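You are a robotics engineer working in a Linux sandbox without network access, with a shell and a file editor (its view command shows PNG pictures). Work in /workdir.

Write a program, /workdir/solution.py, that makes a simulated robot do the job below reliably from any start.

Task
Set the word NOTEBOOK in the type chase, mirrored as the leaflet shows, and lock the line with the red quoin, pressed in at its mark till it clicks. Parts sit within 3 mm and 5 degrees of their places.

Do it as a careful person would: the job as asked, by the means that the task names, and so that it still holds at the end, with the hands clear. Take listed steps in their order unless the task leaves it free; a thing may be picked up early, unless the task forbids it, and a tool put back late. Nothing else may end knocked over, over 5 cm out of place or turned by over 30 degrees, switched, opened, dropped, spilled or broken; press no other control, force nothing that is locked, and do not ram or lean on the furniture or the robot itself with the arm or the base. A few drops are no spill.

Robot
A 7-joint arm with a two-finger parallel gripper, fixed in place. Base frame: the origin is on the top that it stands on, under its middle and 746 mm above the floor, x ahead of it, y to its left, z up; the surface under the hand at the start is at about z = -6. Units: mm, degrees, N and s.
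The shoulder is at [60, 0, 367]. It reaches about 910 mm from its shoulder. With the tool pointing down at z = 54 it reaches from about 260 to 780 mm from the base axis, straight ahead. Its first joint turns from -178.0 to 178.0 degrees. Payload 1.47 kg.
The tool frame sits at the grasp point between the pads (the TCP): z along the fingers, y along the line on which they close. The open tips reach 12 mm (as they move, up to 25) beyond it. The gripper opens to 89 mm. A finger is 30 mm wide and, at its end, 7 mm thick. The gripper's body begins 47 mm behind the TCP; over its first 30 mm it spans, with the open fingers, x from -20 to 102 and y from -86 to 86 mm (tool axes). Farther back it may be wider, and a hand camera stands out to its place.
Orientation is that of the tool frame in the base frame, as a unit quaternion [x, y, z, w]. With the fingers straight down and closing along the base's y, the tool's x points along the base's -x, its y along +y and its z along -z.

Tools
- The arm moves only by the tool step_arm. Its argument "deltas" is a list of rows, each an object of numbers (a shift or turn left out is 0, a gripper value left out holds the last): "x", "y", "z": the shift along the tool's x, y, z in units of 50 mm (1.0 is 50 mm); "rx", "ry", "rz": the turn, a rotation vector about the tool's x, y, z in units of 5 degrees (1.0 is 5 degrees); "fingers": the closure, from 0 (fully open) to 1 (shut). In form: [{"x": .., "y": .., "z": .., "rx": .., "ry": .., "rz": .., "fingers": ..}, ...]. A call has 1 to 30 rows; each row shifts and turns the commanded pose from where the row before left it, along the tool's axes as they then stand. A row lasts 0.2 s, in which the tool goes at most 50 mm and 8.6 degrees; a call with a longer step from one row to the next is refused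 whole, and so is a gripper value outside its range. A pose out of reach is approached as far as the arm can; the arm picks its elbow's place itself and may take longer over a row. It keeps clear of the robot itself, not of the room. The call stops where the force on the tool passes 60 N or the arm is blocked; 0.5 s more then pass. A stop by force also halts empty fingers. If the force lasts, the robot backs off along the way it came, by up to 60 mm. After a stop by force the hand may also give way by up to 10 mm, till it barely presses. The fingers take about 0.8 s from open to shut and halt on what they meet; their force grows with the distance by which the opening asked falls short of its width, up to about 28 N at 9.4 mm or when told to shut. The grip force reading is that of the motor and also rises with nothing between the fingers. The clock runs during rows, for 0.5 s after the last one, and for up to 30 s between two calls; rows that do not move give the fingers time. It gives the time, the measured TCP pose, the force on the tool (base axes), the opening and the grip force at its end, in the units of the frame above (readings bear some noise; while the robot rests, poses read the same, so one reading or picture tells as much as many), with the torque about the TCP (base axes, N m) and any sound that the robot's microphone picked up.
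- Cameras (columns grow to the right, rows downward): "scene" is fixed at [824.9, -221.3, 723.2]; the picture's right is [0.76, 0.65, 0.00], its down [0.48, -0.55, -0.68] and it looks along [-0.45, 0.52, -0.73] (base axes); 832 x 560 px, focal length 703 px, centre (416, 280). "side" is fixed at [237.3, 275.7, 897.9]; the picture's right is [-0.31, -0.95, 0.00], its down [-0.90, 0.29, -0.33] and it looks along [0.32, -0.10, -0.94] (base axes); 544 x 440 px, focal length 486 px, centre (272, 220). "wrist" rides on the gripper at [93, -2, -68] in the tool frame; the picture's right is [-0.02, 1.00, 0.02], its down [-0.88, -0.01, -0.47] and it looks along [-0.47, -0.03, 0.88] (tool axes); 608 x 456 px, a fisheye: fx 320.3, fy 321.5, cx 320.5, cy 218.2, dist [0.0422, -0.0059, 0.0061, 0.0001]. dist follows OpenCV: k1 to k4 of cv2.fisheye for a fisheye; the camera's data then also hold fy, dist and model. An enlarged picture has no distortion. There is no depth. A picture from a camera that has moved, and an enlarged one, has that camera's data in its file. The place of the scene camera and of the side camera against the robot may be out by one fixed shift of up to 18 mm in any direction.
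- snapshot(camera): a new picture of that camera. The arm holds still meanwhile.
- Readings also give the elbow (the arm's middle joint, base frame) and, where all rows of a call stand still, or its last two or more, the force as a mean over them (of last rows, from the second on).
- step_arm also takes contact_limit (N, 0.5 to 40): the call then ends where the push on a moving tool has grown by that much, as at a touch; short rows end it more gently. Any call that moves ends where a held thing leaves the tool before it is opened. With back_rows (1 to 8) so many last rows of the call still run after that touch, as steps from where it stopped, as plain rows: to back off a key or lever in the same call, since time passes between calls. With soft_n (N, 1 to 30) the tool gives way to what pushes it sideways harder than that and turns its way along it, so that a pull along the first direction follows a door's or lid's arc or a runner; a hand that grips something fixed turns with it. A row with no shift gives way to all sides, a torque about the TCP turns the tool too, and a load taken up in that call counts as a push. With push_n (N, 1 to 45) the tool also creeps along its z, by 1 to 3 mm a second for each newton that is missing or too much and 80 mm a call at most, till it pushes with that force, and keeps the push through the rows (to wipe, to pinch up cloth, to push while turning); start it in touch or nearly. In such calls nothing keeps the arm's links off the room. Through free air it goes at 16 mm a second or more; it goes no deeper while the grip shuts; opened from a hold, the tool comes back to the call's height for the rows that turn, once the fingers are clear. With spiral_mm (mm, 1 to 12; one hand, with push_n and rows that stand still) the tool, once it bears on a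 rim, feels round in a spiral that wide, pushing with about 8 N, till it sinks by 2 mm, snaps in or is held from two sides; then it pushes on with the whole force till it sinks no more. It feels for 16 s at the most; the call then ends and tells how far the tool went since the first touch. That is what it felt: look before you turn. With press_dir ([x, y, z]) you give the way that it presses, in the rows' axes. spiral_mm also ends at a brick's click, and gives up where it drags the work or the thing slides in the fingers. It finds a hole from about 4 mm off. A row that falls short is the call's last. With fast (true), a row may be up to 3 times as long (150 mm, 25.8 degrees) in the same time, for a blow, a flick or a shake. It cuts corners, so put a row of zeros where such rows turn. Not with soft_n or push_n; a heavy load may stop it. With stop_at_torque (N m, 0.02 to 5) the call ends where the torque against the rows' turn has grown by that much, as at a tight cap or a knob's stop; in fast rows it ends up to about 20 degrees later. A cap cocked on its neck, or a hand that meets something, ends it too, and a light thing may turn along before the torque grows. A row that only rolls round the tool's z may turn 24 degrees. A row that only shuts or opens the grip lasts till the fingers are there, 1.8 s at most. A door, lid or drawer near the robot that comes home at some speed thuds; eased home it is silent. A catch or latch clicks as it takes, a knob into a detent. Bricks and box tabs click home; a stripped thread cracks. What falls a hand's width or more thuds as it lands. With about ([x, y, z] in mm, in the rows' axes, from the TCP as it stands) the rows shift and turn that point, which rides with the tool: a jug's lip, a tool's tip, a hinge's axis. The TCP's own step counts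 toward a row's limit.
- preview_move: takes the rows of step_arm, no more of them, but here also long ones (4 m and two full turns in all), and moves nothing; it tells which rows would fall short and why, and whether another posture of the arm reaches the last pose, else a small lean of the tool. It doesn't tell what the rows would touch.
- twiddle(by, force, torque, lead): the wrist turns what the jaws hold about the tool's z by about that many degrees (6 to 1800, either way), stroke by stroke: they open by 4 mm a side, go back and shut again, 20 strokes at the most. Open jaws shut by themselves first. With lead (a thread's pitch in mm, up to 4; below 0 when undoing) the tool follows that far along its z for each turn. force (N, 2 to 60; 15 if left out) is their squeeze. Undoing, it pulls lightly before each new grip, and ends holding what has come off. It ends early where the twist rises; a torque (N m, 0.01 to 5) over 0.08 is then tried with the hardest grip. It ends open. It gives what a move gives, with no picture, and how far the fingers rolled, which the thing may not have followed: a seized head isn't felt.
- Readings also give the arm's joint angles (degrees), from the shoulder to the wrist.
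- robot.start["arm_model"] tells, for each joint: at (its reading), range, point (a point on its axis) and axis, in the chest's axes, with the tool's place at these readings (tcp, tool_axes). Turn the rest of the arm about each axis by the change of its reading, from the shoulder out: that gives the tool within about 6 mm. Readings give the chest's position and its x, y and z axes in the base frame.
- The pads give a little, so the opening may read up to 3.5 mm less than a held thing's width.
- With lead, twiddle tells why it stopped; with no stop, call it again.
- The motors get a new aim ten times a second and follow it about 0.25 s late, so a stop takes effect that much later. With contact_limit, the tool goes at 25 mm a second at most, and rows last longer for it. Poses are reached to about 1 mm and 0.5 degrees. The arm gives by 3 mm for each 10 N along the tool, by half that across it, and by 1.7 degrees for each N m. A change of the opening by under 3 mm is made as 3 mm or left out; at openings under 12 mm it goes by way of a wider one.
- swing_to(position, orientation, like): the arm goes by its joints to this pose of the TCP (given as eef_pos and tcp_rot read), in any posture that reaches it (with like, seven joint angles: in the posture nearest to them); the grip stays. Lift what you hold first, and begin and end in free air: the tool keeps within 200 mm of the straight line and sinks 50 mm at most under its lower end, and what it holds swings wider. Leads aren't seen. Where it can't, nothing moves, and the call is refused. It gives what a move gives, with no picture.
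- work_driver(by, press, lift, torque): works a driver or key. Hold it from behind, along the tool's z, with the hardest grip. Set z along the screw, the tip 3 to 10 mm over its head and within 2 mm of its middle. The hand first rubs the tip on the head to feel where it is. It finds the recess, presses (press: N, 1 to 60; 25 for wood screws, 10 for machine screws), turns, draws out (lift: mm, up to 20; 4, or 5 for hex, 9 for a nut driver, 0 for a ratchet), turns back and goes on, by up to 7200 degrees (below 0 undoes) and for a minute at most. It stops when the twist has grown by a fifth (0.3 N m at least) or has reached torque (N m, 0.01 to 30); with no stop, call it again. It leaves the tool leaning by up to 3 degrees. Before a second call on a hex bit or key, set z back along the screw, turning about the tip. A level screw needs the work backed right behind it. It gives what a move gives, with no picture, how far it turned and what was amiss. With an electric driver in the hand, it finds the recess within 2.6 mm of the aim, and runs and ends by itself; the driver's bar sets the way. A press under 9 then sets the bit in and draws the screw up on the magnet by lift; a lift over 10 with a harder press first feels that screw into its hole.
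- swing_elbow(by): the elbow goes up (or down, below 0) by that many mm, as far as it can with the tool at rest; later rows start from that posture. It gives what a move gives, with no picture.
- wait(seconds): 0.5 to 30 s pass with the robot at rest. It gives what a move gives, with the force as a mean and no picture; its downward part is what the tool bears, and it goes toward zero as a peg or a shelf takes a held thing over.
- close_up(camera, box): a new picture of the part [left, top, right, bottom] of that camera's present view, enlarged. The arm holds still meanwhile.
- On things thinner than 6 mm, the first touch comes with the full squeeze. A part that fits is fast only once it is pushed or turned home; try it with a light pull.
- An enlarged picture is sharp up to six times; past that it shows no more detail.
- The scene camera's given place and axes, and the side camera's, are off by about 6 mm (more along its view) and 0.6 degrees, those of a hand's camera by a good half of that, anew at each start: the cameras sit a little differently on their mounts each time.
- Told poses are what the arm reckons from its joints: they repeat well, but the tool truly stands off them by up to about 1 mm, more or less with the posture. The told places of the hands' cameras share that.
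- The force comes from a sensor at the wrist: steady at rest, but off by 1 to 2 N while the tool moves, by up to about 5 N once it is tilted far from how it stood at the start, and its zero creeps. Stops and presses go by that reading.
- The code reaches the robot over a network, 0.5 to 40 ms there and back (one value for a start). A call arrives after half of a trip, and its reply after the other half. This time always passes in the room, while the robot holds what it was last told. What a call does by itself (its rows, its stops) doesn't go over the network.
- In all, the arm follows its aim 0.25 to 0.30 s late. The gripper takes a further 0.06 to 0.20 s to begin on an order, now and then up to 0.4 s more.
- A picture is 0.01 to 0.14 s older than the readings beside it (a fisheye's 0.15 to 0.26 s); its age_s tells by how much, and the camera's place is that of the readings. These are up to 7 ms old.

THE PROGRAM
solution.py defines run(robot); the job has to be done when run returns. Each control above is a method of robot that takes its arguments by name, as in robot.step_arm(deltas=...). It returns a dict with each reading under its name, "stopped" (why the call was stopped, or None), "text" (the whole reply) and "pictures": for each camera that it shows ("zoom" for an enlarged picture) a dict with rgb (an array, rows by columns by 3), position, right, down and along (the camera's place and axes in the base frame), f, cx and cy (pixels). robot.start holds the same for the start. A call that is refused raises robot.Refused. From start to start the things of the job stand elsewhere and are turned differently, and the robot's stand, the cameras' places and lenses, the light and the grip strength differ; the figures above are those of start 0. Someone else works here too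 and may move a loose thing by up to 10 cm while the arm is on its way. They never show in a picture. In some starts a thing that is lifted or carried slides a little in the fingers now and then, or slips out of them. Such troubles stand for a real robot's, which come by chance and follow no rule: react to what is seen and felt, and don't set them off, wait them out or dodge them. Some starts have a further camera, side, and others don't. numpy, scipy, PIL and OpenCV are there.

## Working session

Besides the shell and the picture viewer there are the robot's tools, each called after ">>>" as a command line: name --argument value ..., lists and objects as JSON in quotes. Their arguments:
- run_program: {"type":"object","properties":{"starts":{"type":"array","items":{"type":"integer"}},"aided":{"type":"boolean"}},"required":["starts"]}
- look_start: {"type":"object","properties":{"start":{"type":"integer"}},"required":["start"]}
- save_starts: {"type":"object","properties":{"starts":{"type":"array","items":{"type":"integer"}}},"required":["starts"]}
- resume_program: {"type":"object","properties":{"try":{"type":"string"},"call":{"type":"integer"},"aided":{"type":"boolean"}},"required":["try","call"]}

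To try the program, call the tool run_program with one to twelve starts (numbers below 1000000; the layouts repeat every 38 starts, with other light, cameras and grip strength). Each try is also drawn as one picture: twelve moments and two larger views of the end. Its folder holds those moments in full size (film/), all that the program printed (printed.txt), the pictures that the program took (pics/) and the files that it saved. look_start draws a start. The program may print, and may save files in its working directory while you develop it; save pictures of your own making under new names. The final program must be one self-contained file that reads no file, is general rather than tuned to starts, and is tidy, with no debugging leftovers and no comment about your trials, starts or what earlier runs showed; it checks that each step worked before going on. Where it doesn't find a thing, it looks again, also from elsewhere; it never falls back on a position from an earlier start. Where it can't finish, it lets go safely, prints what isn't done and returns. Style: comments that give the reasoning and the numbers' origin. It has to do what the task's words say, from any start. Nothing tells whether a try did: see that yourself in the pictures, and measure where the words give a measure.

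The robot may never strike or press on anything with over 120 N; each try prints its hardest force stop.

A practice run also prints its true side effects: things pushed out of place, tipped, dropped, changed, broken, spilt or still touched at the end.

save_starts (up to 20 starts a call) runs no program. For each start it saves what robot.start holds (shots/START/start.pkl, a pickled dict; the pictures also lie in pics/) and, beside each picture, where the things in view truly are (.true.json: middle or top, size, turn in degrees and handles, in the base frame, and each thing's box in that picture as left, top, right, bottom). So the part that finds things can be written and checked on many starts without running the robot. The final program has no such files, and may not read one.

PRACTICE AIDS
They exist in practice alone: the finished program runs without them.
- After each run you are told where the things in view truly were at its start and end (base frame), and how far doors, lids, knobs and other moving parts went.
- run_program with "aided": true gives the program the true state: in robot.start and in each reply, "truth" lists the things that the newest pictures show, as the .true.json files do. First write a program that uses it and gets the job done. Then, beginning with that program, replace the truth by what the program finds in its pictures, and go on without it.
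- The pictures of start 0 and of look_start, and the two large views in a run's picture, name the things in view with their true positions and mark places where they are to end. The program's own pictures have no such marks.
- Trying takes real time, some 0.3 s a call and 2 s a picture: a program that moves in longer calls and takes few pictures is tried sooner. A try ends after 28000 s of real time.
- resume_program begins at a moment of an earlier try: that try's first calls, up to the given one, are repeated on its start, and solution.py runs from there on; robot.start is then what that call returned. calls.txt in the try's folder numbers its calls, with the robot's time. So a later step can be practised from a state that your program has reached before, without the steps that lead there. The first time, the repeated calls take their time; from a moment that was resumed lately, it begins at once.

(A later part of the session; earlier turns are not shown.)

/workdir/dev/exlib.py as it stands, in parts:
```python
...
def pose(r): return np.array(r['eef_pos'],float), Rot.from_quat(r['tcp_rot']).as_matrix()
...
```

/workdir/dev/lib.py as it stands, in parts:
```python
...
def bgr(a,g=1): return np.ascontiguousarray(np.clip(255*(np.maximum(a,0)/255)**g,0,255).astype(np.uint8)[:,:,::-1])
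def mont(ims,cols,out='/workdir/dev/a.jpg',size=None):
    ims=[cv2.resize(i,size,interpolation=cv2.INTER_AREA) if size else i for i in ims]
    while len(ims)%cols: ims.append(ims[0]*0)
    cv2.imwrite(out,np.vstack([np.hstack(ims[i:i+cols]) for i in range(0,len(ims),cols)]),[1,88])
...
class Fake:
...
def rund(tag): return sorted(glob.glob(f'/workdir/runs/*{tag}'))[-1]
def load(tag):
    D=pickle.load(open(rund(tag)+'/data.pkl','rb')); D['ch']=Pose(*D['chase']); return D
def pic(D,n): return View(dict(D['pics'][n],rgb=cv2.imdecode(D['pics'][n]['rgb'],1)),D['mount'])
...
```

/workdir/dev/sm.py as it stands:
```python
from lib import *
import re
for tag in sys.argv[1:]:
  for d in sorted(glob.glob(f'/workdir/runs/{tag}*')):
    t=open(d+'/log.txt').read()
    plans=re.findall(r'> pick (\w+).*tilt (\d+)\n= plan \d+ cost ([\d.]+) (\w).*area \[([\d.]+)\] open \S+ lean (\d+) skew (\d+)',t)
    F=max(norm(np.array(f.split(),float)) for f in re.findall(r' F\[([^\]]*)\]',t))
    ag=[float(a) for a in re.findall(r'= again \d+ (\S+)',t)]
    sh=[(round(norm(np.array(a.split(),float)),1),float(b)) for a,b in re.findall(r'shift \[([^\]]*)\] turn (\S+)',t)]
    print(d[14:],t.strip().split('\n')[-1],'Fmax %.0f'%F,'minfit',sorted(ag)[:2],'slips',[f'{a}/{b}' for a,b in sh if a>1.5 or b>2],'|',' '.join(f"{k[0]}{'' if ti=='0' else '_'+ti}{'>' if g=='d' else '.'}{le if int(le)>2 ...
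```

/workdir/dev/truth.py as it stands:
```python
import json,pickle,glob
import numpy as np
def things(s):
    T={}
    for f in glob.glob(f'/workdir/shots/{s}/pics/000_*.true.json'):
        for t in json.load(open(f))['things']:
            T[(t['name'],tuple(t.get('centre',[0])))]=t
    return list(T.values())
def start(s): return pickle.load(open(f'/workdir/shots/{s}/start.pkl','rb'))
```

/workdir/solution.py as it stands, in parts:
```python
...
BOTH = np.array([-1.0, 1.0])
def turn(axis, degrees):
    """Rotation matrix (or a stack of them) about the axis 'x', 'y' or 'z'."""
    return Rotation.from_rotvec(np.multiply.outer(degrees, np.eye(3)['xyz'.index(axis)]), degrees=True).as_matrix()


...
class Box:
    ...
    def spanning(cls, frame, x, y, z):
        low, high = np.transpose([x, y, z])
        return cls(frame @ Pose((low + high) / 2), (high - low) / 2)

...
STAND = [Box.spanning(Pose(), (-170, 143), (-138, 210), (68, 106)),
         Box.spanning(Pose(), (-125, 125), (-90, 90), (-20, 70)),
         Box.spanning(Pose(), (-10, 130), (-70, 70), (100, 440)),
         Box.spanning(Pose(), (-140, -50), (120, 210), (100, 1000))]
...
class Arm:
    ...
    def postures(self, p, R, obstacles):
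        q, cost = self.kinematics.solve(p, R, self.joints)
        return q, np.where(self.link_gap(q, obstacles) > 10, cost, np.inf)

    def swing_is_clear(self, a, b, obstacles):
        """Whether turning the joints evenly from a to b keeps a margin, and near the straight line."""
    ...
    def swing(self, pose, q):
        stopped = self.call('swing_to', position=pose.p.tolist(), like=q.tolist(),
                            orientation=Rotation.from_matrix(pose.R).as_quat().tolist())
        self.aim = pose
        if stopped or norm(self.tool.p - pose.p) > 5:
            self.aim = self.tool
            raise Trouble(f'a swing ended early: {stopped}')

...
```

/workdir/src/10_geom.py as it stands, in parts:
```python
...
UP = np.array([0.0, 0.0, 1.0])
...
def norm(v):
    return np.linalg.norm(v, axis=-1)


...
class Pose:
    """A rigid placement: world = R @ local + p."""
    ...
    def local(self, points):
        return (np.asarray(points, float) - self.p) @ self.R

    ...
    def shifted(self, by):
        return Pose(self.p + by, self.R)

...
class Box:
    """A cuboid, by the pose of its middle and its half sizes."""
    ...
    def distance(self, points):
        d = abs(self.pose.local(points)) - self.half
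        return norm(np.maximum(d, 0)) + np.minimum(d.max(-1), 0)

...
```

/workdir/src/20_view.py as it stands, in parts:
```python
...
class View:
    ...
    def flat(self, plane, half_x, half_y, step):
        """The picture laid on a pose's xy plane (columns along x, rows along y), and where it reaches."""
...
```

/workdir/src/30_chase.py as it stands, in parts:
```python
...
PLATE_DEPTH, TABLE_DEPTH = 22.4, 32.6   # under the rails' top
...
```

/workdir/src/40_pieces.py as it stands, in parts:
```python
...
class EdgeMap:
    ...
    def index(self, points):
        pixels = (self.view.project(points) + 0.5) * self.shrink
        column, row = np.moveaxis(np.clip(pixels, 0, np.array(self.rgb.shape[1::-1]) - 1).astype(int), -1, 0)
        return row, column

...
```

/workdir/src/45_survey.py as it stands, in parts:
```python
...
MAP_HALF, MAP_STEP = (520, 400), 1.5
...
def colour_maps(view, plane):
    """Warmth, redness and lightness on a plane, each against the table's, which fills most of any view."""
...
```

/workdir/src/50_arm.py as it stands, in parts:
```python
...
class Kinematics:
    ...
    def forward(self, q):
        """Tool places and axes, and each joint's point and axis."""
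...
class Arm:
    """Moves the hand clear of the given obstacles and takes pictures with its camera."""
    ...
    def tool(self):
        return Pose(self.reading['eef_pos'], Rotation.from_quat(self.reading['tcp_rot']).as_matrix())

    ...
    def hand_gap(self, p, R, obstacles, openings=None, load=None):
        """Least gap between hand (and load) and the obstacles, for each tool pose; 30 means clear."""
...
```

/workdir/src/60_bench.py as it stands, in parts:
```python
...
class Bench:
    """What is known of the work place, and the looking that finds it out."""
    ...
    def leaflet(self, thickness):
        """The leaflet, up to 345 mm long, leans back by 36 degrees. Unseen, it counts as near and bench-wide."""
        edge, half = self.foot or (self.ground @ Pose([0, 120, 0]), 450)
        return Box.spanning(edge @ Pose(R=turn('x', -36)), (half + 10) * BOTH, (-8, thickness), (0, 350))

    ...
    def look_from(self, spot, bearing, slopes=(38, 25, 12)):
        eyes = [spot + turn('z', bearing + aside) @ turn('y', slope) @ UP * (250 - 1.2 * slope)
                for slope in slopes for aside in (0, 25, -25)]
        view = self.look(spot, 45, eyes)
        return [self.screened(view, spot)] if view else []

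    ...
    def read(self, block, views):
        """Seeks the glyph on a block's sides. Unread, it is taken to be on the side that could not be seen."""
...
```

```bash
cd /workdir && grep -B3 -A1 "REFUSED" runs/012_start28/log.txt | cut -c1-200 | head -60
```

```text
  #146 swing t172 [128.9  36.4  78.7] F[-0.4  0.2 -0.8] o21.8 g27.7    [ 34.  32.   0. 115. -14.  25.  45.]
  #147 swing t174 [54.1 37.9 80.3] F[ 0.5 -0.3 -0.3] o21.8 g27.4    [ 42.  23.  -6. 137. -14.   2.  60.]
  #148 swing t177 [ 13.1 -70.6  79. ] F[-0.6 -0.7 -0.4] o21.8 g28.3    [ 48.  25.   0. 158.  42. -39.  22.]
  #149 swing_to REFUSED it found no way there; nothing moved
  #150 swing t178 [ 13.1 -70.6  79. ] F[-0.7 -0.6 -0.2] o21.8 g27.5    [ 48.  25.   0. 158.  42. -39.  22.]
  #151 swing t179 [  21.1 -137.8   79.4] F[-0.9 -1.1 -0.1] o21.8 g27.8    [ 28.  22.   0. 166.  16. -43.  -1.]
  #152 swing t180 [ -13.2 -155.7   78.6] F[-0.1 -1.4  0.2] o21.8 g27.5    [  4.  31.   0. 172. -19. -62. -11.]
  #153 swing_to REFUSED it found no way there; nothing moved
  #154 swing_to REFUSED it found no way there; nothing moved
  #155 swing t181 [ -13.7 -155.    79.1] F[-0.  -1.3  0.6] o21.8 g28.0    [  4.  31.   0. 172. -19. -62. -11.]
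  #156 swing t182 [ -41.6 -153.4   79.4] F[ 0.1 -1.4  0.5] o21.8 g27.6    [ -3.  35.   0. 174. -29. -67. -19.]
  #157 swing_to REFUSED it found no way there; nothing moved
  #158 swing t184 [ -41.3 -153.3  199.1] F[ 0.1 -1.3  0.9] o21.8 g28.0    [-17. -14.  -1. 176. -76. -36.  26.]
  #159 swing_to REFUSED it found no way there; nothing moved
  #160 swing t185 [ -41.2 -153.1  199.1] F[ 0.2 -1.4  0.8] o21.8 g27.2    [-17. -14.  -1. 176. -76. -36.  26.]
  #161 swing_to REFUSED it found no way there; nothing moved
! TROUBLE in put_down Trouble('no place to put the piece down')
> let_go
  #162 step_ t186 [ -41.2 -153.   199.1] F[ 0.2 -1.3  1. ] o21.8 g28.2    
> put_down
  #163 swing_to REFUSED it found no way there; nothing moved
  #164 swing_to REFUSED it found no way there; nothing moved
  #165 swing_to REFUSED it found no way there; nothing moved
  #166 swing_to REFUSED it found no way there; nothing moved
  #167 swing t187 [ -41.2 -153.   199.1] F[ 0.3 -1.2  0.9] o21.8 g27.8    [-17. -14.  -1. 176. -76. -36.  26.]
  #168 swing_to REFUSED it found no way there; nothing moved
  #169 swing t188 [ -41.2 -153.   199.1] F[ 0.3 -1.4  0.8] o21.8 g28.1    [-17. -14.  -1. 176. -76. -36.  26.]
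  #170 swing_to REFUSED it found no way there; nothing moved
! TROUBLE in put_down Trouble('no place to put the piece down')
--
> let_go
  #171 step_ t189 [ -41.2 -153.1  199.1] F[ 0.1 -1.5  1. ] o21.8 g27.9    
> put_down
  #172 swing_to REFUSED it found no way there; nothing moved
  #173 swing_to REFUSED it found no way there; nothing moved
  #174 swing_to REFUSED it found no way there; nothing moved
  #175 swing_to REFUSED it found no way there; nothing moved
  #176 swing t190 [ -41.2 -153.   199.1] F[ 0.4 -1.5  0.9] o21.8 g27.8    [-17. -14.  -1. 176. -76. -36.  26.]
  #177 swing_to REFUSED it found no way there; nothing moved
  #178 swing t191 [ -41.2 -153.1  199.1] F[ 0.4 -1.2  0.9] o21.8 g28.0    [-17. -14.  -1. 176. -76. -36.  26.]
  #179 swing_to REFUSED it found no way there; nothing moved
! TROUBLE in put_down Trouble('no place to put the piece down')
--
> let_go
  #180 step_ t191 [ -41.2 -153.   199.1] F[ 0.3 -1.8  0.5] o21.8 g28.1    
> put_down
  #181 swing_to REFUSED it found no way there; nothing moved
  #182 swing_to REFUSED it found no way there; nothing moved
  #183 swing_to REFUSED it found no way there; nothing moved
  #184 swing_to REFUSED it found no way there; nothing moved
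  #185 swing t192 [ -41.2 -153.1  199.1] F[ 0.5 -1.4  0.9] o21.8 g28.1    [-17. -14.  -1. 176. -76. -36.  26.]
  #186 swing_to REFUSED it found no way there; nothing moved
  #187 swing t193 [ -41.2 -153.1  199.1] F[ 0.2 -1.7  0.9] o21.8 g28.0    [-17. -14.  -1. 176. -76. -36.  26.]
  #188 swing_to REFUSED it found no way there; nothing moved
! TROUBLE in put_down Trouble('no place to put the piece down')
--
> let_go
  #189 step_ t194 [ -41.2 -153.   199.1] F[-0.  -1.2  0.9] o21.8 g27.9    
> put_down
  #190 swing_to REFUSED it found no way there; nothing moved
```

```bash
cd /workdir && grep "#64 " runs/012_start6/log.txt; cd dev; cat > t10.py <<'E'
from lib import *
D=load('012_start6'); st=start(6)
arm=Arm(Fake(st)); b=Bench(arm); b.chase=D['ch']; b.scale=D['scale']; arm.mount=D['mount']
b.trays=[Box(Pose(a,r),h) for a,r,h in D['trays']]; b.foot=(Pose(*D['foot'][:2]),D['foot'][2])
print('foot yaw',b.foot[0].yaw-b.chase.yaw)
q=np.array([53,1,6,161,46,10,130.])
p,R=arm.kinematics.forward(q[None])[:2]
arm.reading=dict(st,eef_pos=p[0],tcp_rot=Rotation.from_matrix(R[0]).as_quat(),opening=19.5); arm.reading['joint angles']=q
def sw(pose,qq):
    print('swing',b.chase.local(pose.p),qq)
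    a=arm.joints; Q=a+(qq-a)*np.linspace(0,1,12)[:,None]; P,R=arm.kinematics.forward(Q)[:2]
    print(np.c_[Q,b.chase.local(P),arm.hand_gap(P,R,[b.leaflet(200)])].round())
    arm.reading=dict(st,eef_pos=pose.p,tcp_rot=Rotation.from_matrix(pose.R).as_quat(),opening=19.5); arm.reading['joint angles']=qq
arm.swing=sw; arm.close_up=lambda *a:None
spot=b.chase([334.2,168.2,-17.8])
b.look_from(spot,np.degrees(np.arctan2(spot[1],spot[0]))-70)
for t in things(6):
    if 'leaf' in t['name']: print(t)
E
python3 t10.py
```

```text
  #64 swing t88 [-34.7 254.3  97.3] F[-0.2 -1.7  3.5] o20.4 g0.1  the force on the tool passed its limit at 94 N (the readings are from after the stop); the commanded pose is now the measured one  [ 40.  31.   1. 115.  34.  27.  88.]
foot yaw 0.5
swing [ 33.71 264.5   87.04] [ 36.44  40.42   0.06 100.77  32.73  30.68  75.27]
[[  53.    1.    6.  161.   46.   10.  130. -247.  130.   97.   30.]
 [  51.    5.    5.  156.   45.   12.  125. -228.  154.  100.   30.]
 [  50.    8.    5.  150.   44.   14.  120. -207.  176.  102.   30.]
 [  48.   12.    4.  145.   42.   16.  115. -184.  196.  103.   30.]
 [  47.   15.    4.  139.   41.   18.  110. -160.  213.  104.   22.]
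 [  45.   19.    3.  134.   40.   19.  105. -134.  228.  104.   10.]
 [  44.   23.    3.  128.   39.   21.  100. -107.  241.  103.   -1.]
 [  42.   26.    2.  123.   38.   23.   95.  -80.  251.  101.  -10.]
 [  41.   30.    2.  117.   36.   25.   90.  -51.  258.   99.  -18.]
 [  39.   33.    1.  112.   35.   27.   85.  -23.  263.   95.  -24.]
 [  38.   37.    1.  106.   34.   29.   80.    6.  265.   92.  -28.]
 [  36.   40.    0.  101.   33.   31.   75.   34.  264.   87.  -31.]]
swing [289.96  91.06  71.9 ] [14.1  73.32  0.02 42.19  9.41 54.64 28.68]
[[ 36.  40.   0. 101.  33.  31.  75.  34. 264.  87. -31.]
 [ 34.  43.   0.  95.  31.  33.  71.  61. 262.  87. -29.]
 [ 32.  46.   0.  90.  28.  35.  67.  89. 256.  86. -24.]
 [ 30.  49.   0.  85.  26.  37.  63. 116. 248.  86. -18.]
 [ 28.  52.   0.  79.  24.  39.  58. 142. 237.  84. -10.]
 [ 26.  55.   0.  74.  22.  42.  54. 167. 223.  83.   1.]
 [ 24.  58.   0.  69.  20.  44.  50. 192. 207.  81.  13.]
 [ 22.  61.   0.  63.  18.  46.  46. 214. 188.  80.  27.]
 [ 20.  64.   0.  58.  16.  48.  41. 236. 167.  78.  30.]
 [ 18.  67.   0.  53.  14.  50.  37. 256. 144.  76.  30.]
 [ 16.  70.   0.  48.  12.  52.  33. 274. 118.  74.  30.]
 [ 14.  73.   0.  42.   9.  55.  29. 290.  91.  72.  30.]]
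```

```bash
cd /workdir && sed -n 1,110p src/40_pieces.py; sed -n 1,25p src/30_chase.py
```

```text
# ------------------------------------------------------------------ type and quoin

# A piece's frame: origin in the middle of its body, axes as the chase's once it is set.
# Sizes and glyph shapes are measured in calibrated close-ups, at the chase's nominal scale.
WORD, QUOIN = 'NOTEBOOK', 'quoin'
WIDTH = {'N': 17.0, 'O': 18.5, 'T': 15.4, 'E': 13.7, 'B': 16.1, 'K': 17.7, 'A': 19.3, 'D': 20.0, 'L': 12.8, 'P': 14.2}
DEPTH, BODY, RELIEF = 21.1, 21.5, 1.9
QUOIN_SIZE, TAPER = (16.0, 20.7, 36.0), (3.0, 7.0)
SYMMETRIC = ('N', 'O', QUOIN)           # these look and fit the same after half a turn
GLYPH_STEP = 0.1


@functools.cache
def glyph(letter):
    """The mirrored glyph as a mask over +-16 mm, columns along x and rows along y."""
    x, y = np.meshgrid(ticks(16, GLYPH_STEP), ticks(16, GLYPH_STEP))
    w, h, t = WIDTH[letter] / 2 - 1.4, 8.25, 2.6

    def bar(low, left=-w):
        return (y > low) & (y < low + t) & (x > left)

    def slant(x0, y0, x1, y1, across):
        return (abs(x - x0 - (y - y0) * (x1 - x0) / (y1 - y0)) < across / 2) & ((y - y0) * (y - y1) <= 0)

    def bowl(low, high, left, run, right=99):
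        dx, dy, b = np.maximum(np.maximum(left + run - x, x - right + run), 0), y - (low + high) / 2, (high - low) / 2
        return (np.hypot(dx / run, dy / b) < 1) & (np.hypot(dx / (run - t), dy / (b - t)) > 1)

    stem = x > w - t
    shape = {'N': lambda: stem | (x < t - w) | slant(-5.8, -h, 5.8, h, 3.4),
             'O': lambda: bowl(-h, h, -w, w, w),
             'T': lambda: bar(h - t) | (abs(x) < t / 2),
             'E': lambda: stem | bar(-h) | bar(-1.0, -3.7) | bar(h - t),
             'B': lambda: stem | bowl(-0.85, h, -5.4, 4.55) | bowl(-h, 1.75, -w, 5.0),
             'K': lambda: stem | slant(-6.2, h, 5.2, -1.4, 4.3) | slant(-6.4, -h, 0.4, 0.4, 3.4),
             'A': lambda: slant(-6.8, -h, 0, h, 2.9) | slant(6.8, -h, 0, h, 2.9) | bar(-4.5, -4.5) & (x < 4.5),
             'D': lambda: stem | bowl(-h, h, -w, h),
             'L': lambda: stem | bar(-h),
             'P': lambda: stem | bowl(-2.3, h, -w, 5.3)}[letter]()
    return (shape & (abs(x) < w) & (abs(y) < h)).astype(np.float32)


@functools.cache
def glyph_outline(letter):
    """Points along the glyph's outline, about a millimetre apart, and the outline's direction."""
    points, along = [], []
    for contour in cv2.findContours(glyph(letter).astype(np.uint8), cv2.RETR_LIST, cv2.CHAIN_APPROX_NONE)[0]:
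        line = np.pad(contour[::-1, 0] * GLYPH_STEP - 16, ((0, 0), (0, 1)))
        ahead, behind = unit(np.roll(line, -5, 0) - line), unit(line - np.roll(line, 5, 0))
        keep = np.flatnonzero((ahead * behind).sum(1) > 0.9)[::10]
        along.append(unit(ahead + behind)[keep])
        points.append(line[keep] + np.cross(along[-1], UP) * GLYPH_STEP / 2)
    return np.vstack(points), np.vstack(along)


@functools.cache
def glyph_pattern(letter, yaw, step):
    """The turned glyph and its face, for correlating with a flat picture of that step."""
    x, y = np.meshgrid(ticks(13, step), ticks(13, step))
    local = (np.dstack([x, y, 0 * x]) @ turn('z', yaw))[..., :2]
    pattern = sample(cv2.GaussianBlur(glyph(letter), (0, 0), 0.6 * step / GLYPH_STEP), (local + 16) / GLYPH_STEP)
    return pattern, (abs(local) < [WIDTH[letter] / 2 - 0.3, DEPTH / 2 - 0.6]).all(-1)


def glyph_cue(rgb):
    """The glyph is brighter than its face, above all in red and green."""
    return np.log(rgb[..., :2].mean(-1) + 15)


def prism_edges(profile, half_depth, count):
    """Points on the edges of an anticlockwise (x, z) profile drawn out along y.

    With each point come the edge's direction and the normals of the two faces that meet there.
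    """
    corners = np.insert(np.array(profile, float), 1, 0, axis=1)
    following, y = np.roll(corners, -1, 0), np.array([0.0, 1.0, 0.0])
    normals = unit(np.cross(y, following - corners))
    edges = [(a - half_depth * y, a + half_depth * y, m, n) for a, m, n in zip(corners, np.roll(normals, 1, 0), normals)]
    edges += [(a + side * half_depth * y, b + side * half_depth * y, n, side * y)
              for a, b, n in zip(corners, following, normals) for side in BOTH]
    a, b, m, n = np.repeat(np.array(edges), count, 0).transpose(1, 0, 2)
    share = np.tile((np.arange(count) + 1) / (count + 1), len(edges))[:, None]
    return a + share * (b - a), unit(b - a), np.stack([m, n], 1)


class Piece(Box):
    """A letter, the quoin, or (kind None) a block whose face has not been read."""

    def __init__(self, kind, pose, scale, half=None):
        if half is None:
            half = scale * np.array(QUOIN_SIZE if kind == QUOIN else (WIDTH[kind], DEPTH, BODY)) / 2
        super().__init__(pose, half)
        self.kind, self.scale = kind, scale

    def at(self, pose):
        return Piece(self.kind, pose, self.scale, self.half)

    @property
    def face(self):
        """The plane of the glyph's top."""
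        return self.pose @ Pose([0, 0, self.half[2] + RELIEF * self.scale])

    @property
    def bulk(self):
        """The room it takes, with the glyph's relief."""
        extra = UP * (0 if self.kind == QUOIN else RELIEF * self.scale / 2)
        return Box(self.pose @ Pose(extra), self.half + extra)

    def edges(self):
        x, y, z = self.half - [0.09, 0.09, 0]       # bevelled edges show that much inside the true size
# ------------------------------------------------------------------ the chase

# The chase's frame: origin in the middle of the rails' top, x toward the end where the line
# begins, y away from the label. Lengths are measured in calibrated close-ups and given for the
# size at which the type is 60 pt (21.2 mm); chase, type and quoin share one scale factor.
FRAME = (88.5, 20.0)                    # half length and half width over the rails
CHANNEL = (76.5, 11.0)                  # the same between the walls
CHANNEL_DEPTH = 11.0
PLATE = (110.0, 45.0)
PLATE_DEPTH, TABLE_DEPTH = 22.4, 32.6   # under the rails' top
LABEL = (-50.0, 50.0, -40.0, -26.0, -22.15)
MARK = (-75.5, -61.5, -18.95, -13.95, 0.35)


def spot_chase(view, around, half):
    """Best match (score, pose) of a dark plate with a pale label between two wooden trays."""
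    step, radius = 4.0, 190
    rgb, seen = view.flat(Pose([*around[:2], 5.0]), half + radius, half + radius, step)
    layers = [np.where(seen, c, np.median(c)).astype(np.float32) for c in (lightness(rgb), warmth(rgb))]
    X, Y = np.meshgrid(ticks(radius, step), ticks(radius, step))
    n = len(X) // 2
    best = (-1.0, None)
    for yaw in range(0, 360, 6):
        x, y, _ = np.moveaxis(np.dstack([X, Y, 0 * X]) @ turn('z', yaw), -1, 0)
        plate = (abs(x) < PLATE[0]) & (abs(y) < PLATE[1])
```

```bash
cd /workdir && (cd dev; python3 sm.py 012); grep -v "^  #" runs/012_start14/log.txt | grep -A40 -m1 "> pick B" | cut -c1-200
```

```text
012_start1 real 334 cpu 38 Fmax 3 minfit [0.82, 0.86] slips ['4.7/38.3'] | N> O_29. O> T. T> E> [] REF 2
012_start13 real 651 cpu 63 Fmax 10 minfit [0.32, 0.76] slips ['1.7/0.6', '3.7/24.0', '2.2/18.5', '2.1/28.4', '2.4/0.3'] | N> O> T> E> E> B> B> O> O> N_90.30 K_90. K> K> q_90. q> [('6}', 'snap')] REF 5
012_start14 real 1024 cpu 87 Fmax 4 minfit [0.13, 0.78] slips ['0.4/2.1', '0.3/2.4', '0.1/2.1', '0.9/2.1', '0.7/2.2', '0.8/2.1', '0.9/2.2', '0.6/2.2', '1.0/2.1', '1.0/2.1'] | N_90. N_90.60 N_90.60 N> O> T_90. T_90. T> E> B_90. B_90. B_90. B_90. B_90. B_90. B_90. B_90. B_90. B_90. B_90. B_90. B_90. B_90. B_90. B_90. B_90. B_90. B_90. B_90. B_90. B_90.60 [] REF 35
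012_start20 real 634 cpu 59 Fmax 10 minfit [0.79, 0.81] slips ['2.1/0.1', '1.1/2.3', '1.9/1.3', '2.2/0.2'] | N> O> T> E. E> B> O_90. O> O> K_90.45 K_90.65 K> K. K> q_90>55 q> [('6}', 'snap')] REF 5
012_start28 real 225 cpu 27 Fmax 2 minfit [0.96] slips [] | N_55. [] REF 36
012_start6 real 590 cpu 54 Fmax 10 minfit [0.78, 0.82] slips ['1.6/0.3', '1.6/0.3'] | N> O> T> E> B_90.35 B_90. B_90.65 B> O> O.35 O> K> q_90. q_90. q> [('10}', 'snap')] REF 3
> pick B at [-225.1  130.4  -23.9] yaw -83.7 tilt 90
= plan 24 cost 3.36 table piece in tool [-0.   0.  23.9] area [154.4] open 30.9 lean 5 skew 0 cpu 0.5
= again 401 0.13 B at [-217.8  120.6  -23.9] yaw 79.5 tilt 90 d [ 7.3 -9.7 -0. ]
! TROUBLE in pick Trouble('B is not where it was')
> let_go
> proofread
= again 405 0.96 N at [64.9 -0.1 -0.3] yaw 179.8 tilt 0 d [ 0.1  0.2 -0.1]
= again 405 0.98 O at [47.8  0.2 -0.2] yaw 0.7 tilt 0 d [ 0.2  0.1 -0. ]
= again 405 0.93 T at [31.9  0.1 -0.1] yaw -0.1 tilt 0 d [ 0.3  0.3 -0. ]
= again 405 0.89 E at [17.8  0.2  0. ] yaw -0.7 tilt 0 d [0.2 0.1 0.1]
> survey 2
> inspect [-264.3  201.3  -17.8] False
= fit 0 2 0.0 None
= fit 0 3 0.0 None
= fit 0 3 0.0 None
= fit 0 4 0.0 None
= fit 6 5 0.87 B at [-267.5  207.2  -23.7] yaw -54.6 tilt 90
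< inspect B at [-267.5  207.2  -23.7] yaw -48.1 tilt 90
> inspect [-158.7   -3.    -9.8] False
= fit 5 2 0.93 L at [-167.    -1.7  -12.5] yaw 0.0 tilt 0
< inspect L at [-166.9   -1.6  -12.5] yaw -0.0 tilt 0
< survey (['quoin', 'O', 'O', 'A', 'K', 'P', 'N', 'O', 'T', 'E', 'B', 'L'], [(array([368. , 276.5, -17.8]), array([16., 16., 13.])), (array([362.8, 307.9, -17.8]), array([16., 16., 13.])), (array([-21
> pick B at [-267.5  207.2  -23.7] yaw -48.1 tilt 90
= plan 23 cost 3.38 table piece in tool [ 4.  -0.  23.9] area [151.2] open 30.9 lean 5 skew 0 cpu 0.4
= again 460 0.89 B at [-267.5  206.8  -23.5] yaw -91.9 tilt 90 d [-0.  -0.3  0.2]
! TROUBLE in pick Trouble('the piece left the fingers')
> let_go
> proofread
= again 469 0.93 N at [64.7 -0.2 -0.4] yaw 179.8 tilt 0 d [-0.2 -0.1 -0.1]
= again 469 0.98 O at [47.7  0.  -0.2] yaw 0.0 tilt 0 d [-0.1 -0.1 -0. ]
= again 469 0.97 T at [31.7 -0.  -0.1] yaw 0.2 tilt 0 d [-0.2 -0.1  0. ]
= again 469 0.93 E at [17.6  0.   0.1] yaw -0.7 tilt 0 d [-0.2 -0.2  0.1]
> survey 3
> inspect [-262.7  207.8  -17.8] False
= fit 0 2 0.0 None
= fit 0 3 0.0 None
= fit 0 3 0.0 None
= fit 6 4 0.8 B at [-265.2  209.1  -23.7] yaw 149.4 tilt 90
< inspect B at [-265.2  209.1  -23.7] yaw 114.4 tilt 90
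> inspect [-159.4   58.3   -9.8] False
= fit 4 2 0.63 L at [-165.    65.9   -9.8] yaw 100.9 tilt 3
```

```bash
cd /workdir/dev && cat truth.py; cat > t11.py <<'E'
from lib import *
print(start(0)['arm_model']['range'])
for s in range(38):
    T=things(s)
    c=[t for t in T if 'chase' in t['name']][0]
    if s==0: print(c,[t['name'] for t in T])
    print(s,c)
    if s>1: break
E
python3 t11.py
```

```text
import json,pickle,glob
import numpy as np
def things(s):
    T={}
    for f in glob.glob(f'/workdir/shots/{s}/pics/000_*.true.json'):
        for t in json.load(open(f))['things']:
            T[(t['name'],tuple(t.get('centre',[0])))]=t
    return list(T.values())
def start(s): return pickle.load(open(f'/workdir/shots/{s}/start.pkl','rb'))
[[-175.0, 175.0], [-116.0, 118.0], [-175.0, 175.0], [-3.0, 181.0], [-175.0, 175.0], [-95.0, 178.0], [-175.0, 175.0]]Traceback (most recent call last):
  File "/workdir/dev/t11.py", line 5, in <module>
    c=[t for t in T if 'chase' in t['name']][0]
      ~~~~~~~~~~~~~~~~~~~~~~~~~~~~~~~~~~~~~~^^^
IndexError: list index out of range
```

```bash
cd /workdir/dev && python3 -c "
from lib import *
for t in things(28): print({k:v for k,v in t.items() if k not in ('box',)})
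print(json.load(open(glob.glob('/workdir/shots/28/pics/000_scene.true.json')[0])).keys())
" | cut -c1-220; cat t9.py; ls *.pkl
```

```text
{'name': 'letter n type', 'centre': [530.0, 307.0, 11.0], 'size': [17.0, 22.0, 24.0], 'yaw': -179.0, 'tilt': 55, 'foot_top_z': [-3.0, 25.0]}
{'name': 'letter o type', 'centre': [620.0, 331.0, 19.0], 'size': [19.0, 22.0, 24.0], 'yaw': 1.0, 'tilt': 0, 'foot_top_z': [7.0, 31.0]}
{'name': 'letter t type', 'centre': [668.0, 268.0, 19.0], 'size': [16.0, 22.0, 24.0], 'yaw': 1.0, 'tilt': 0, 'foot_top_z': [7.0, 31.0]}
{'name': 'letter e type', 'centre': [180.0, 351.0, 19.0], 'size': [14.0, 22.0, 24.0], 'yaw': 94.0, 'tilt': 0, 'foot_top_z': [7.0, 31.0]}
{'name': 'letter b type', 'centre': [142.0, 261.0, 19.0], 'size': [17.0, 22.0, 24.0], 'yaw': -1.0, 'tilt': 0, 'foot_top_z': [7.0, 31.0]}
{'name': 'letter o type', 'centre': [668.0, 332.0, 19.0], 'size': [19.0, 22.0, 24.0], 'yaw': 1.0, 'tilt': 0, 'foot_top_z': [7.0, 31.0]}
{'name': 'letter o type', 'centre': [457.0, 188.0, 7.0], 'size': [19.0, 22.0, 24.0], 'yaw': 92.0, 'tilt': 90, 'foot_top_z': [-3.0, 16.0]}
{'name': 'letter k type', 'centre': [275.0, 157.0, 9.0], 'size': [18.0, 22.0, 24.0], 'yaw': -43.0, 'tilt': 0, 'foot_top_z': [-3.0, 21.0]}
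{'name': 'locking quoin', 'centre': [257.0, 423.0, 5.0], 'size': [16.0, 21.0, 37.0], 'yaw': -163.0, 'tilt': 90, 'foot_top_z': [-3.0, 14.0]}
{'name': 'letter l type', 'centre': [238.0, 262.0, 20.0], 'size': [13.0, 21.0, 25.0], 'yaw': 1.0, 'tilt': 0, 'foot_top_z': [7.0, 32.0]}
{'name': 'letter d type', 'centre': [238.0, 326.0, 18.0], 'size': [19.0, 20.0, 22.0], 'yaw': 1.0, 'tilt': 0, 'foot_top_z': [7.0, 30.0]}
{'name': 'letter a type', 'centre': [142.0, 325.0, 19.0], 'size': [18.0, 20.0, 23.0], 'yaw': 1.0, 'tilt': 0, 'foot_top_z': [7.0, 30.0]}
{'name': 'leaflet', 'centre': [384.0, 552.0, 124.0], 'size': [401.0, 184.0, 253.0], 'yaw': -2.0, 'tilt': 0, 'foot_top_z': [-3.0, 250.0]}
dict_keys(['time_s', 'things'])
from lib import *
import cProfile
s=33
D=data(s); cal=pickle.load(open('cal.pkl','rb'))[s]; sc=cal[1]
c=Compositor(Fake(start(s))); b=c.bench; b.chase=Pose(*cal[0]); b.scale=sc; c.arm.mount=cal[2]
V=[View(p,cal[2]) for t,p in D['views'] if t=='survey']
b.trays,b.foot=find_trays(V,b.ground),find_leaflet(V,b.ground)
for i,t in enumerate(D['truth']):
    W=[View(p,cal[2]) for tt,p in D['views'] if tt==i]
    if len(W)<2: continue
    it=iter(W); b.look_from=lambda sp,*a: [b.screened(v,sp) for v in itertools.islice(it,1)]
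    t0=time.process_time(); p=b.inspect(np.array(t['centre'])+[3,3,0],'quoin' in t['name']); print(t['name'],p and p.kind,round(time.process_time()-t0,1)); b.note(p)
for p in b.pieces:
    if p.kind in PARTS:
        t0=time.process_time(); G=plan_grasps(b,p,c.places(PARTS.index(p.kind))); g=G[0]; h=g.hold.inverse()
        print(p.kind,len(G),round(g.cost,2),bool(g.goal),h.p,Holds(p,g.hold.p[None],g.hold.R[None]).area,round(g.opening,1),round(np.degrees(np.arccos(min(1,-(g.piece.pose.R@g.hold.R)[2,2])))),round(time.process_time()-t0,1),end=' ')
        t0=time.process_time(); R=plan_rests(b,p.at(h)); print(len(R),b.ground.local(R[0].p),R[0].R[2],round(time.process_time()-t0,1))
cal.pkl
cal0.pkl
spots.pkl
up.pkl
```

View /workdir/runs/012_start28/film.png

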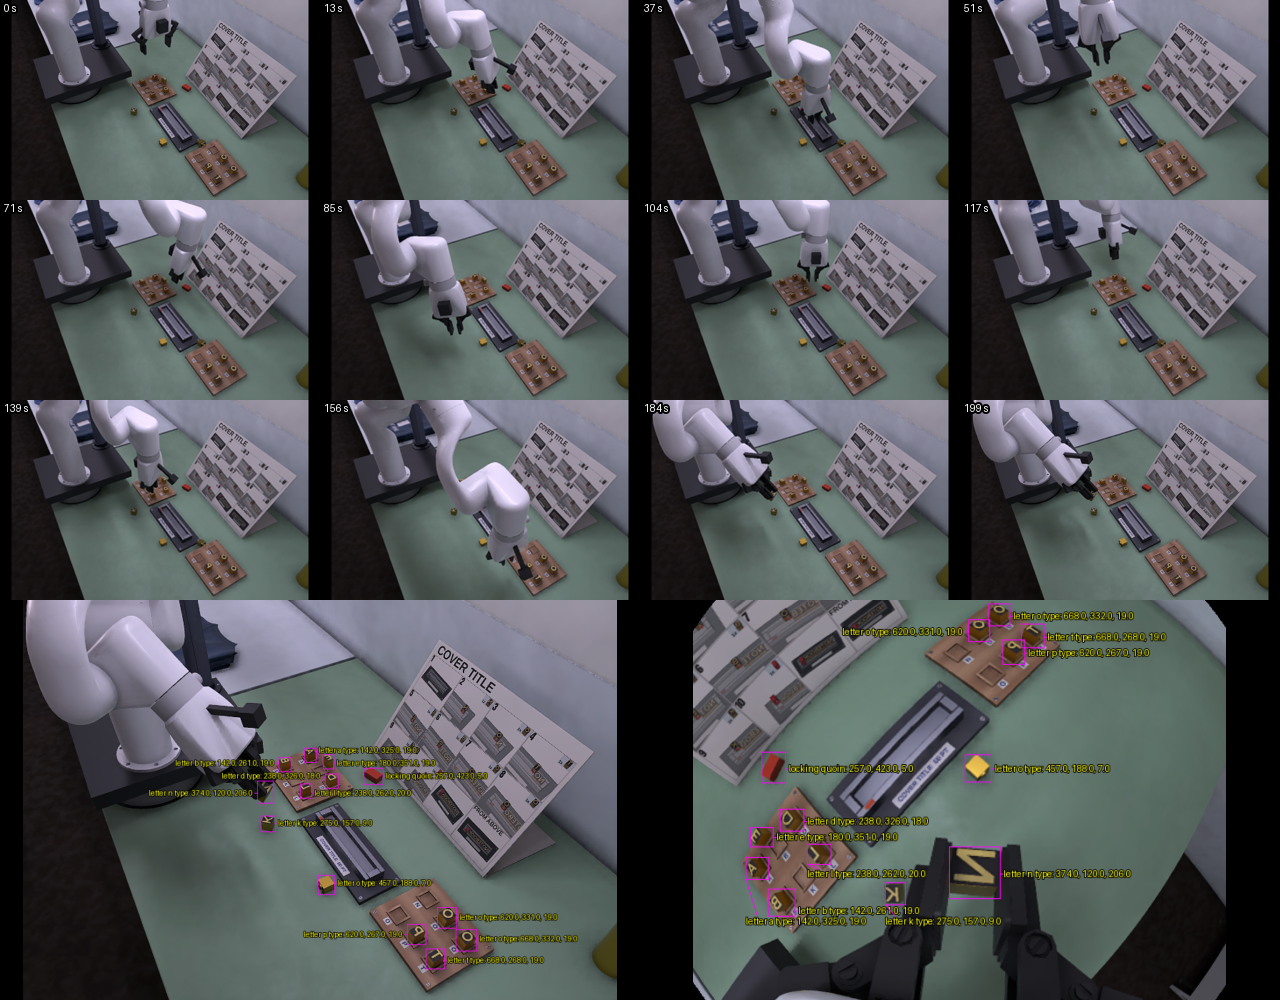

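```bash
cd /workdir && cat > dev/probe.py <<'E'

import pickle
def run(robot):
    arm=Arm(robot); rng=np.random.default_rng(1); out=[]
    ob=STAND+[Box.spanning(Pose(),2000*BOTH,2000*BOTH,(-100,45)),Box.spanning(Pose(),2000*BOTH,(400,900),(-100,1000))]
    while len(out)<260:
        r=rng.uniform(200,620); p=turn('z',rng.uniform(-20,70))@[r,0,rng.uniform(95,150)]
        a=rng.uniform(0,360); R=turn('z',a)@turn('y',rng.uniform(0,62))@turn('z',rng.uniform(0,360))@turn('x',180)
        if arm.hand_gap(p[None],R[None],ob)[0]<16: continue
        q,c=arm.postures(p[None],R[None],ob)
        if not np.isfinite(c[0]) or not arm.swing_is_clear(arm.joints,q[0],ob): continue
        if q[0,3]<150 and q[0,5]>0 and rng.random()<0.7: continue
        q0=arm.joints
        try: arm.swing(Pose(p,R),q[0]); res=None
        except Trouble as e: res=str(e)
        out.append((q0,q[0],p,R,res,arm.joints))
        if res and 'refused' not in res: print(res); break
    pickle.dump(out,open('probe.pkl','wb'))
E
cat src/*.py dev/probe.py > solution.py
```

```text
(no output)
```

>>> run_program --starts '[28]'

```text
start 28: the program ran to its end; ended at 788 s after 260 calls; force stops 0; side effects: none; picture: runs/013_start28/film.png
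truly, at the start (base frame, mm): letter n type middle [530.0, 307.0, 11.0], turned -179.0 degrees; letter o type middle [620.0, 331.0, 19.0], turned 1.0 degrees; letter t type middle [668.0, 268.0, 19.0], turned 1.0 degrees; letter e type middle [180.0, 351.0, 19.0], turned 94.0 degrees; letter b type middle [142.0, 261.0, 19.0], turned -1.0 degrees; letter o type middle [668.0, 332.0, 19.0], turned 1.0 degrees; letter o type middle [457.0, 188.0, 7.0], turned 92.0 degrees; letter k type middle [275.0, 157.0, 9.0], turned -43.0 degrees; locking quoin middle [257.0, 423.0, 5.0], turned -163.0 degrees; letter l type middle [238.0, 262.0, 20.0], turned 1.0 degrees; letter d type middle [238.0, 326.0, 18.0], turned 1.0 degrees; letter a type middle [142.0, 325.0, 19.0], turned 1.0 degrees; leaflet middle [384.0, 552.0, 124.0], turned -2.0 degrees
truly, at the end (base frame, mm): letter n type middle [530.0, 307.0, 11.0], turned -179.0 degrees; letter o type middle [620.0, 331.0, 19.0], turned 1.0 degrees; letter t type middle [668.0, 268.0, 19.0], turned 1.0 degrees; letter e type middle [180.0, 351.0, 19.0], turned 94.0 degrees; letter b type middle [142.0, 261.0, 19.0], turned -1.0 degrees; letter o type middle [668.0, 332.0, 19.0], turned 1.0 degrees; letter o type middle [457.0, 188.0, 7.0], turned 92.0 degrees; letter k type middle [275.0, 157.0, 9.0], turned -43.0 degrees; locking quoin middle [257.0, 423.0, 5.0], turned -163.0 degrees; letter l type middle [238.0, 262.0, 20.0], turned 1.0 degrees
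```

```bash
cd /workdir/dev && cat > t12.py <<'E'
from lib import *
O=pickle.load(open('../runs/013_start28/probe.pkl','rb')); arm=Arm(Fake(start(28))); K=arm.kinematics
print(K.points.round(), K.axes.round(2), K.tool.p)
print(len(O),sum(o[4] is not None for o in O),set(o[4] for o in O))
print('max joint dev',np.percentile([abs(o[5]-o[1]).max() for o in O if not o[4]],[50,90,99,100]))
def row(o):
    Q=o[0]+(o[1]-o[0])*np.linspace(0,1,20)[:,None]
    P=K.forward(Q)[2]; w=P[-1,4]
    return f"{o[0].round()} -> {o[1].round()} wrist r {norm(w[:2]-[60,0]):.0f} z {w[2]:.0f} stand {min(b.distance(P[:,4]).min() for b in STAND):.0f} {min(b.distance(P[:,6]).min() for b in STAND):.0f}"
for o in O:
    if o[4]: print('REF',row(o))
for o in sorted([o for o in O if not o[4]],key=lambda o:-o[1][3])[:12]: print('ok',row(o))
for o in sorted([o for o in O if not o[4]],key=lambda o:o[1][5])[:8]: print('ok',row(o))
E
python3 t12.py
```

```text
[[ 60.  -0. 367.]
 [ 60.  -0. 367.]
 [ -9. -84. 639.]
 [ 17. -43. 658.]
 [194. 218. 504.]
 [194. 218. 504.]
 [237. 280. 406.]] [[ 0.    0.    1.  ]
 [-0.78  0.63  0.  ]
 [-0.23 -0.29  0.93]
 [-0.84  0.54 -0.04]
 [ 0.45  0.64 -0.63]
 [-0.82  0.57  0.  ]
 [-0.   -0.   -1.  ]] [237.06 279.85 256.6 ]
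260 8 {None, 'swing_to was refused: it found no way there; nothing moved'}
max joint dev [ 1.56  6.   18.52 28.99]
REF [ 33.  14.  -2. 145.  16.  70.  84.] -> [ 54. -31. -43. 177. 108.   3.   6.] wrist r 152 z 384 stand 79 111
REF [-16.  -5.  -2. 165.  49.  28.  75.] -> [ 20. -19.  34. 177.  45.  16.  88.] wrist r 152 z 363 stand 56 128
REF [  -7.    4.   -2.  148.  -21.   42. -133.] -> [  8. -17.  10. 177.  57.  40. -72.] wrist r 153 z 364 stand 76 114
REF [ -4.  36.  -1. 106.   2.  47.  99.] -> [-31. -21.  55. 175.   4.  28. 163.] wrist r 164 z 361 stand 83 147
REF [ 45.  -2.   3. 157.  39.  39.   5.] -> [  42.  -10.   -0.  176.  103.   10. -124.] wrist r 161 z 351 stand 62 98
REF [ 13.  -7.  -1. 161.   3.  28.  84.] -> [ 19.  33.   0. 139. -89. -45.  43.] wrist r 324 z 252 stand 159 229
REF [ 54.  27.  -1. 175.  14. -67.  44.] -> [ 49.  40.  -0. 176. -30. -82.  -8.] wrist r 93 z 234 stand -0 121
REF [-22. -11.  -1. 166.  -0.  25. -39.] -> [ 58.   5.   0. 176.  83. -28.  65.] wrist r 150 z 310 stand 59 111
ok [ 21.  17.   9. 152.   3. -22. 160.] -> [ -3. -10.  19. 177.  23.   8. -47.] wrist r 151 z 346 stand 76 160
ok [-24.  22.  -0. 131.  19.  69.  23.] -> [ 22. -21. -11. 177. -27.  24. 162.] wrist r 153 z 375 stand 80 147
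ok [-24.   6.  -4. 154.  23.  54. -94.] -> [-30. -16.   7. 177.  26.  25.  -7.] wrist r 154 z 364 stand 71 125
ok [ -1. -11.  16. 178.  19.   7. -44.] -> [  3. -15.  -1. 177.  -3.  26. -52.] wrist r 154 z 361 stand 73 145
ok [ 34. -14.   1. 176.  18.  17.  23.] -> [ -18.   16.   -4.  177.  -26.  -52. -139.] wrist r 129 z 282 stand 49 141
ok [ 42.  -5.   3. 168.  30.  16. -83.] -> [ 44. -13. -10. 177. -58.   6. 133.] wrist r 154 z 357 stand 60 126
ok [  4.  13.   1. 142.  38.  50.  96.] -> [  8. -11.   2. 177.  24.  16. 118.] wrist r 154 z 352 stand 81 153
ok [ 42.  40.   2. 148.  50. -60. 137.] -> [ 31.  12.  -0. 177.  -4. -40.  30.] wrist r 135 z 292 stand 46 154
ok [ 18.  11.   3. 172. -52. -37. 117.] -> [ 34. -16.  -0. 177.  -6.   6. -31.] wrist r 154 z 363 stand 61 153
ok [ 32.  18.   2. 161.  50. -34.  93.] -> [ -50.  -11.   -0.  177. -101.   -7.  -40.] wrist r 154 z 351 stand 56 99
ok [18. 39. -0. 97. 17. 56. 81.] -> [ 23. -13.  -0. 176. -67.  19. -26.] wrist r 157 z 359 stand 75 115
ok [ 44.  10. -30. 156. -21.   5. 162.] -> [ -0. -12.   0. 176.  -2.  19. -40.] wrist r 157 z 355 stand 87 158
ok [ 56.  23.   1. 166.  49. -51.  68.] -> [  18.   40.    0.  163.   23.  -79. -160.] wrist r 170 z 212 stand 83 184
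ok [-23.  29.   0. 149. -56. -40. -20.] -> [ -15.   57.   -0.   99. -162.  -75.  -11.] wrist r 486 z 205 stand 191 289
ok [ -1.   3.  -3. 176.  -9. -26.  58.] -> [ 52.  27.  -0. 175.  15. -67.  43.] wrist r 124 z 257 stand 28 146
ok [ -56.   22.   -1.  157. -102.  -33.   22.] -> [  24.   31.  -19.  167.  -23.  -64. -163.] wrist r 167 z 247 stand 97 153
ok [  4. -14.  -0. 171. -13.  20. 113.] -> [ 44.  40.  -0. 148.  50. -59. 138.] wrist r 258 z 206 stand 114 192
ok [ -10.   11.   -3.  157. -148.  -23.   81.] -> [ -2.  45.   0. 128. -97. -58.  -3.] wrist r 361 z 206 stand 176 115
ok [ 41.   5.   4. 162. 136. -33. -24.] -> [ 55.  39.   0. 142.  81. -56. -47.] wrist r 293 z 215 stand 131 99
ok [-44.  28.  24. 172. -33. -49. 162.] -> [-82.  41.  32. 172. -27. -56. 163.] wrist r 131 z 242 stand 38 158
```

```bash
cd /workdir/dev && cat > t13.py <<'E'
from lib import *
ims=[]
for tag,ns in (('012_start6',(27,30)),('012_start14',None)):
    D=load(tag); g=D['ch'].shifted(-D['scale']*TABLE_DEPTH*UP)
    t=open(rund(tag)+'/log.txt').read()
    ns=[int(n) for n in re.findall(r'#(\d+) pic',t[t.index('> survey'):])[:2]]
    for n in ns:
        v=pic(D,n); ims.append(cv2.resize(bgr(v.rgb),(330,330)))
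        rgb,seen=v.flat(g,*MAP_HALF,MAP_STEP); im=bgr(rgb); w=np.nan_to_num(colour_maps(v,g)[0]); im[~seen]=0; im[w>0.2,2]=255
        ims.append(cv2.resize(im[::-1,300:][:394],(330,330)))
mont(ims,4)
sp=pickle.load(open('spots.pkl','rb')); print(type(sp),str(sp)[:300])
E
python3 t13.py; grep "inspect" ../runs/012_start6/log.txt | cut -c1-80 | sed -n 7,14p;  grep "inspect" ../runs/012_start14/log.txt | grep -B1 None | cut -c1-80
```

```text
<class 'dict'> {0: (array([462. , 180. ,  27.4]), array([[ 0.99,  0.1 ,  0.  ],
       [-0.1 ,  0.99,  0.  ],
       [ 0.  ,  0.  ,  1.  ]])), 1: (array([430. ,  60. ,  27.4]), array([[ 0.95,  0.31,  0.  ],
       [-0.31,  0.95,  0.  ],
       [ 0.  ,  0.  ,  1.  ]])), 2: (array([ 386. , -240. ,   27.4]), array([[
> inspect [-256.6   -0.3   -9.8] False
< inspect E at [-263.    -1.5  -11.1] yaw 1.0 tilt 0
> inspect [334.2 169.3 -17.8] False
< inspect O at [335.3 171.1 -20.9] yaw 38.3 tilt 0
> inspect [105.4 139.  -17.8] False
< inspect O at [105.  140.7 -21. ] yaw 101.2 tilt 0
> inspect [-212.3   23.3   -9.8] False
< inspect K at [-220.1   25.5  -11. ] yaw 13.9 tilt 0
> inspect [353.8 280.9 -17.8] False
< inspect None
> inspect [-179.7   61.    -9.8] False
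< inspect None
```

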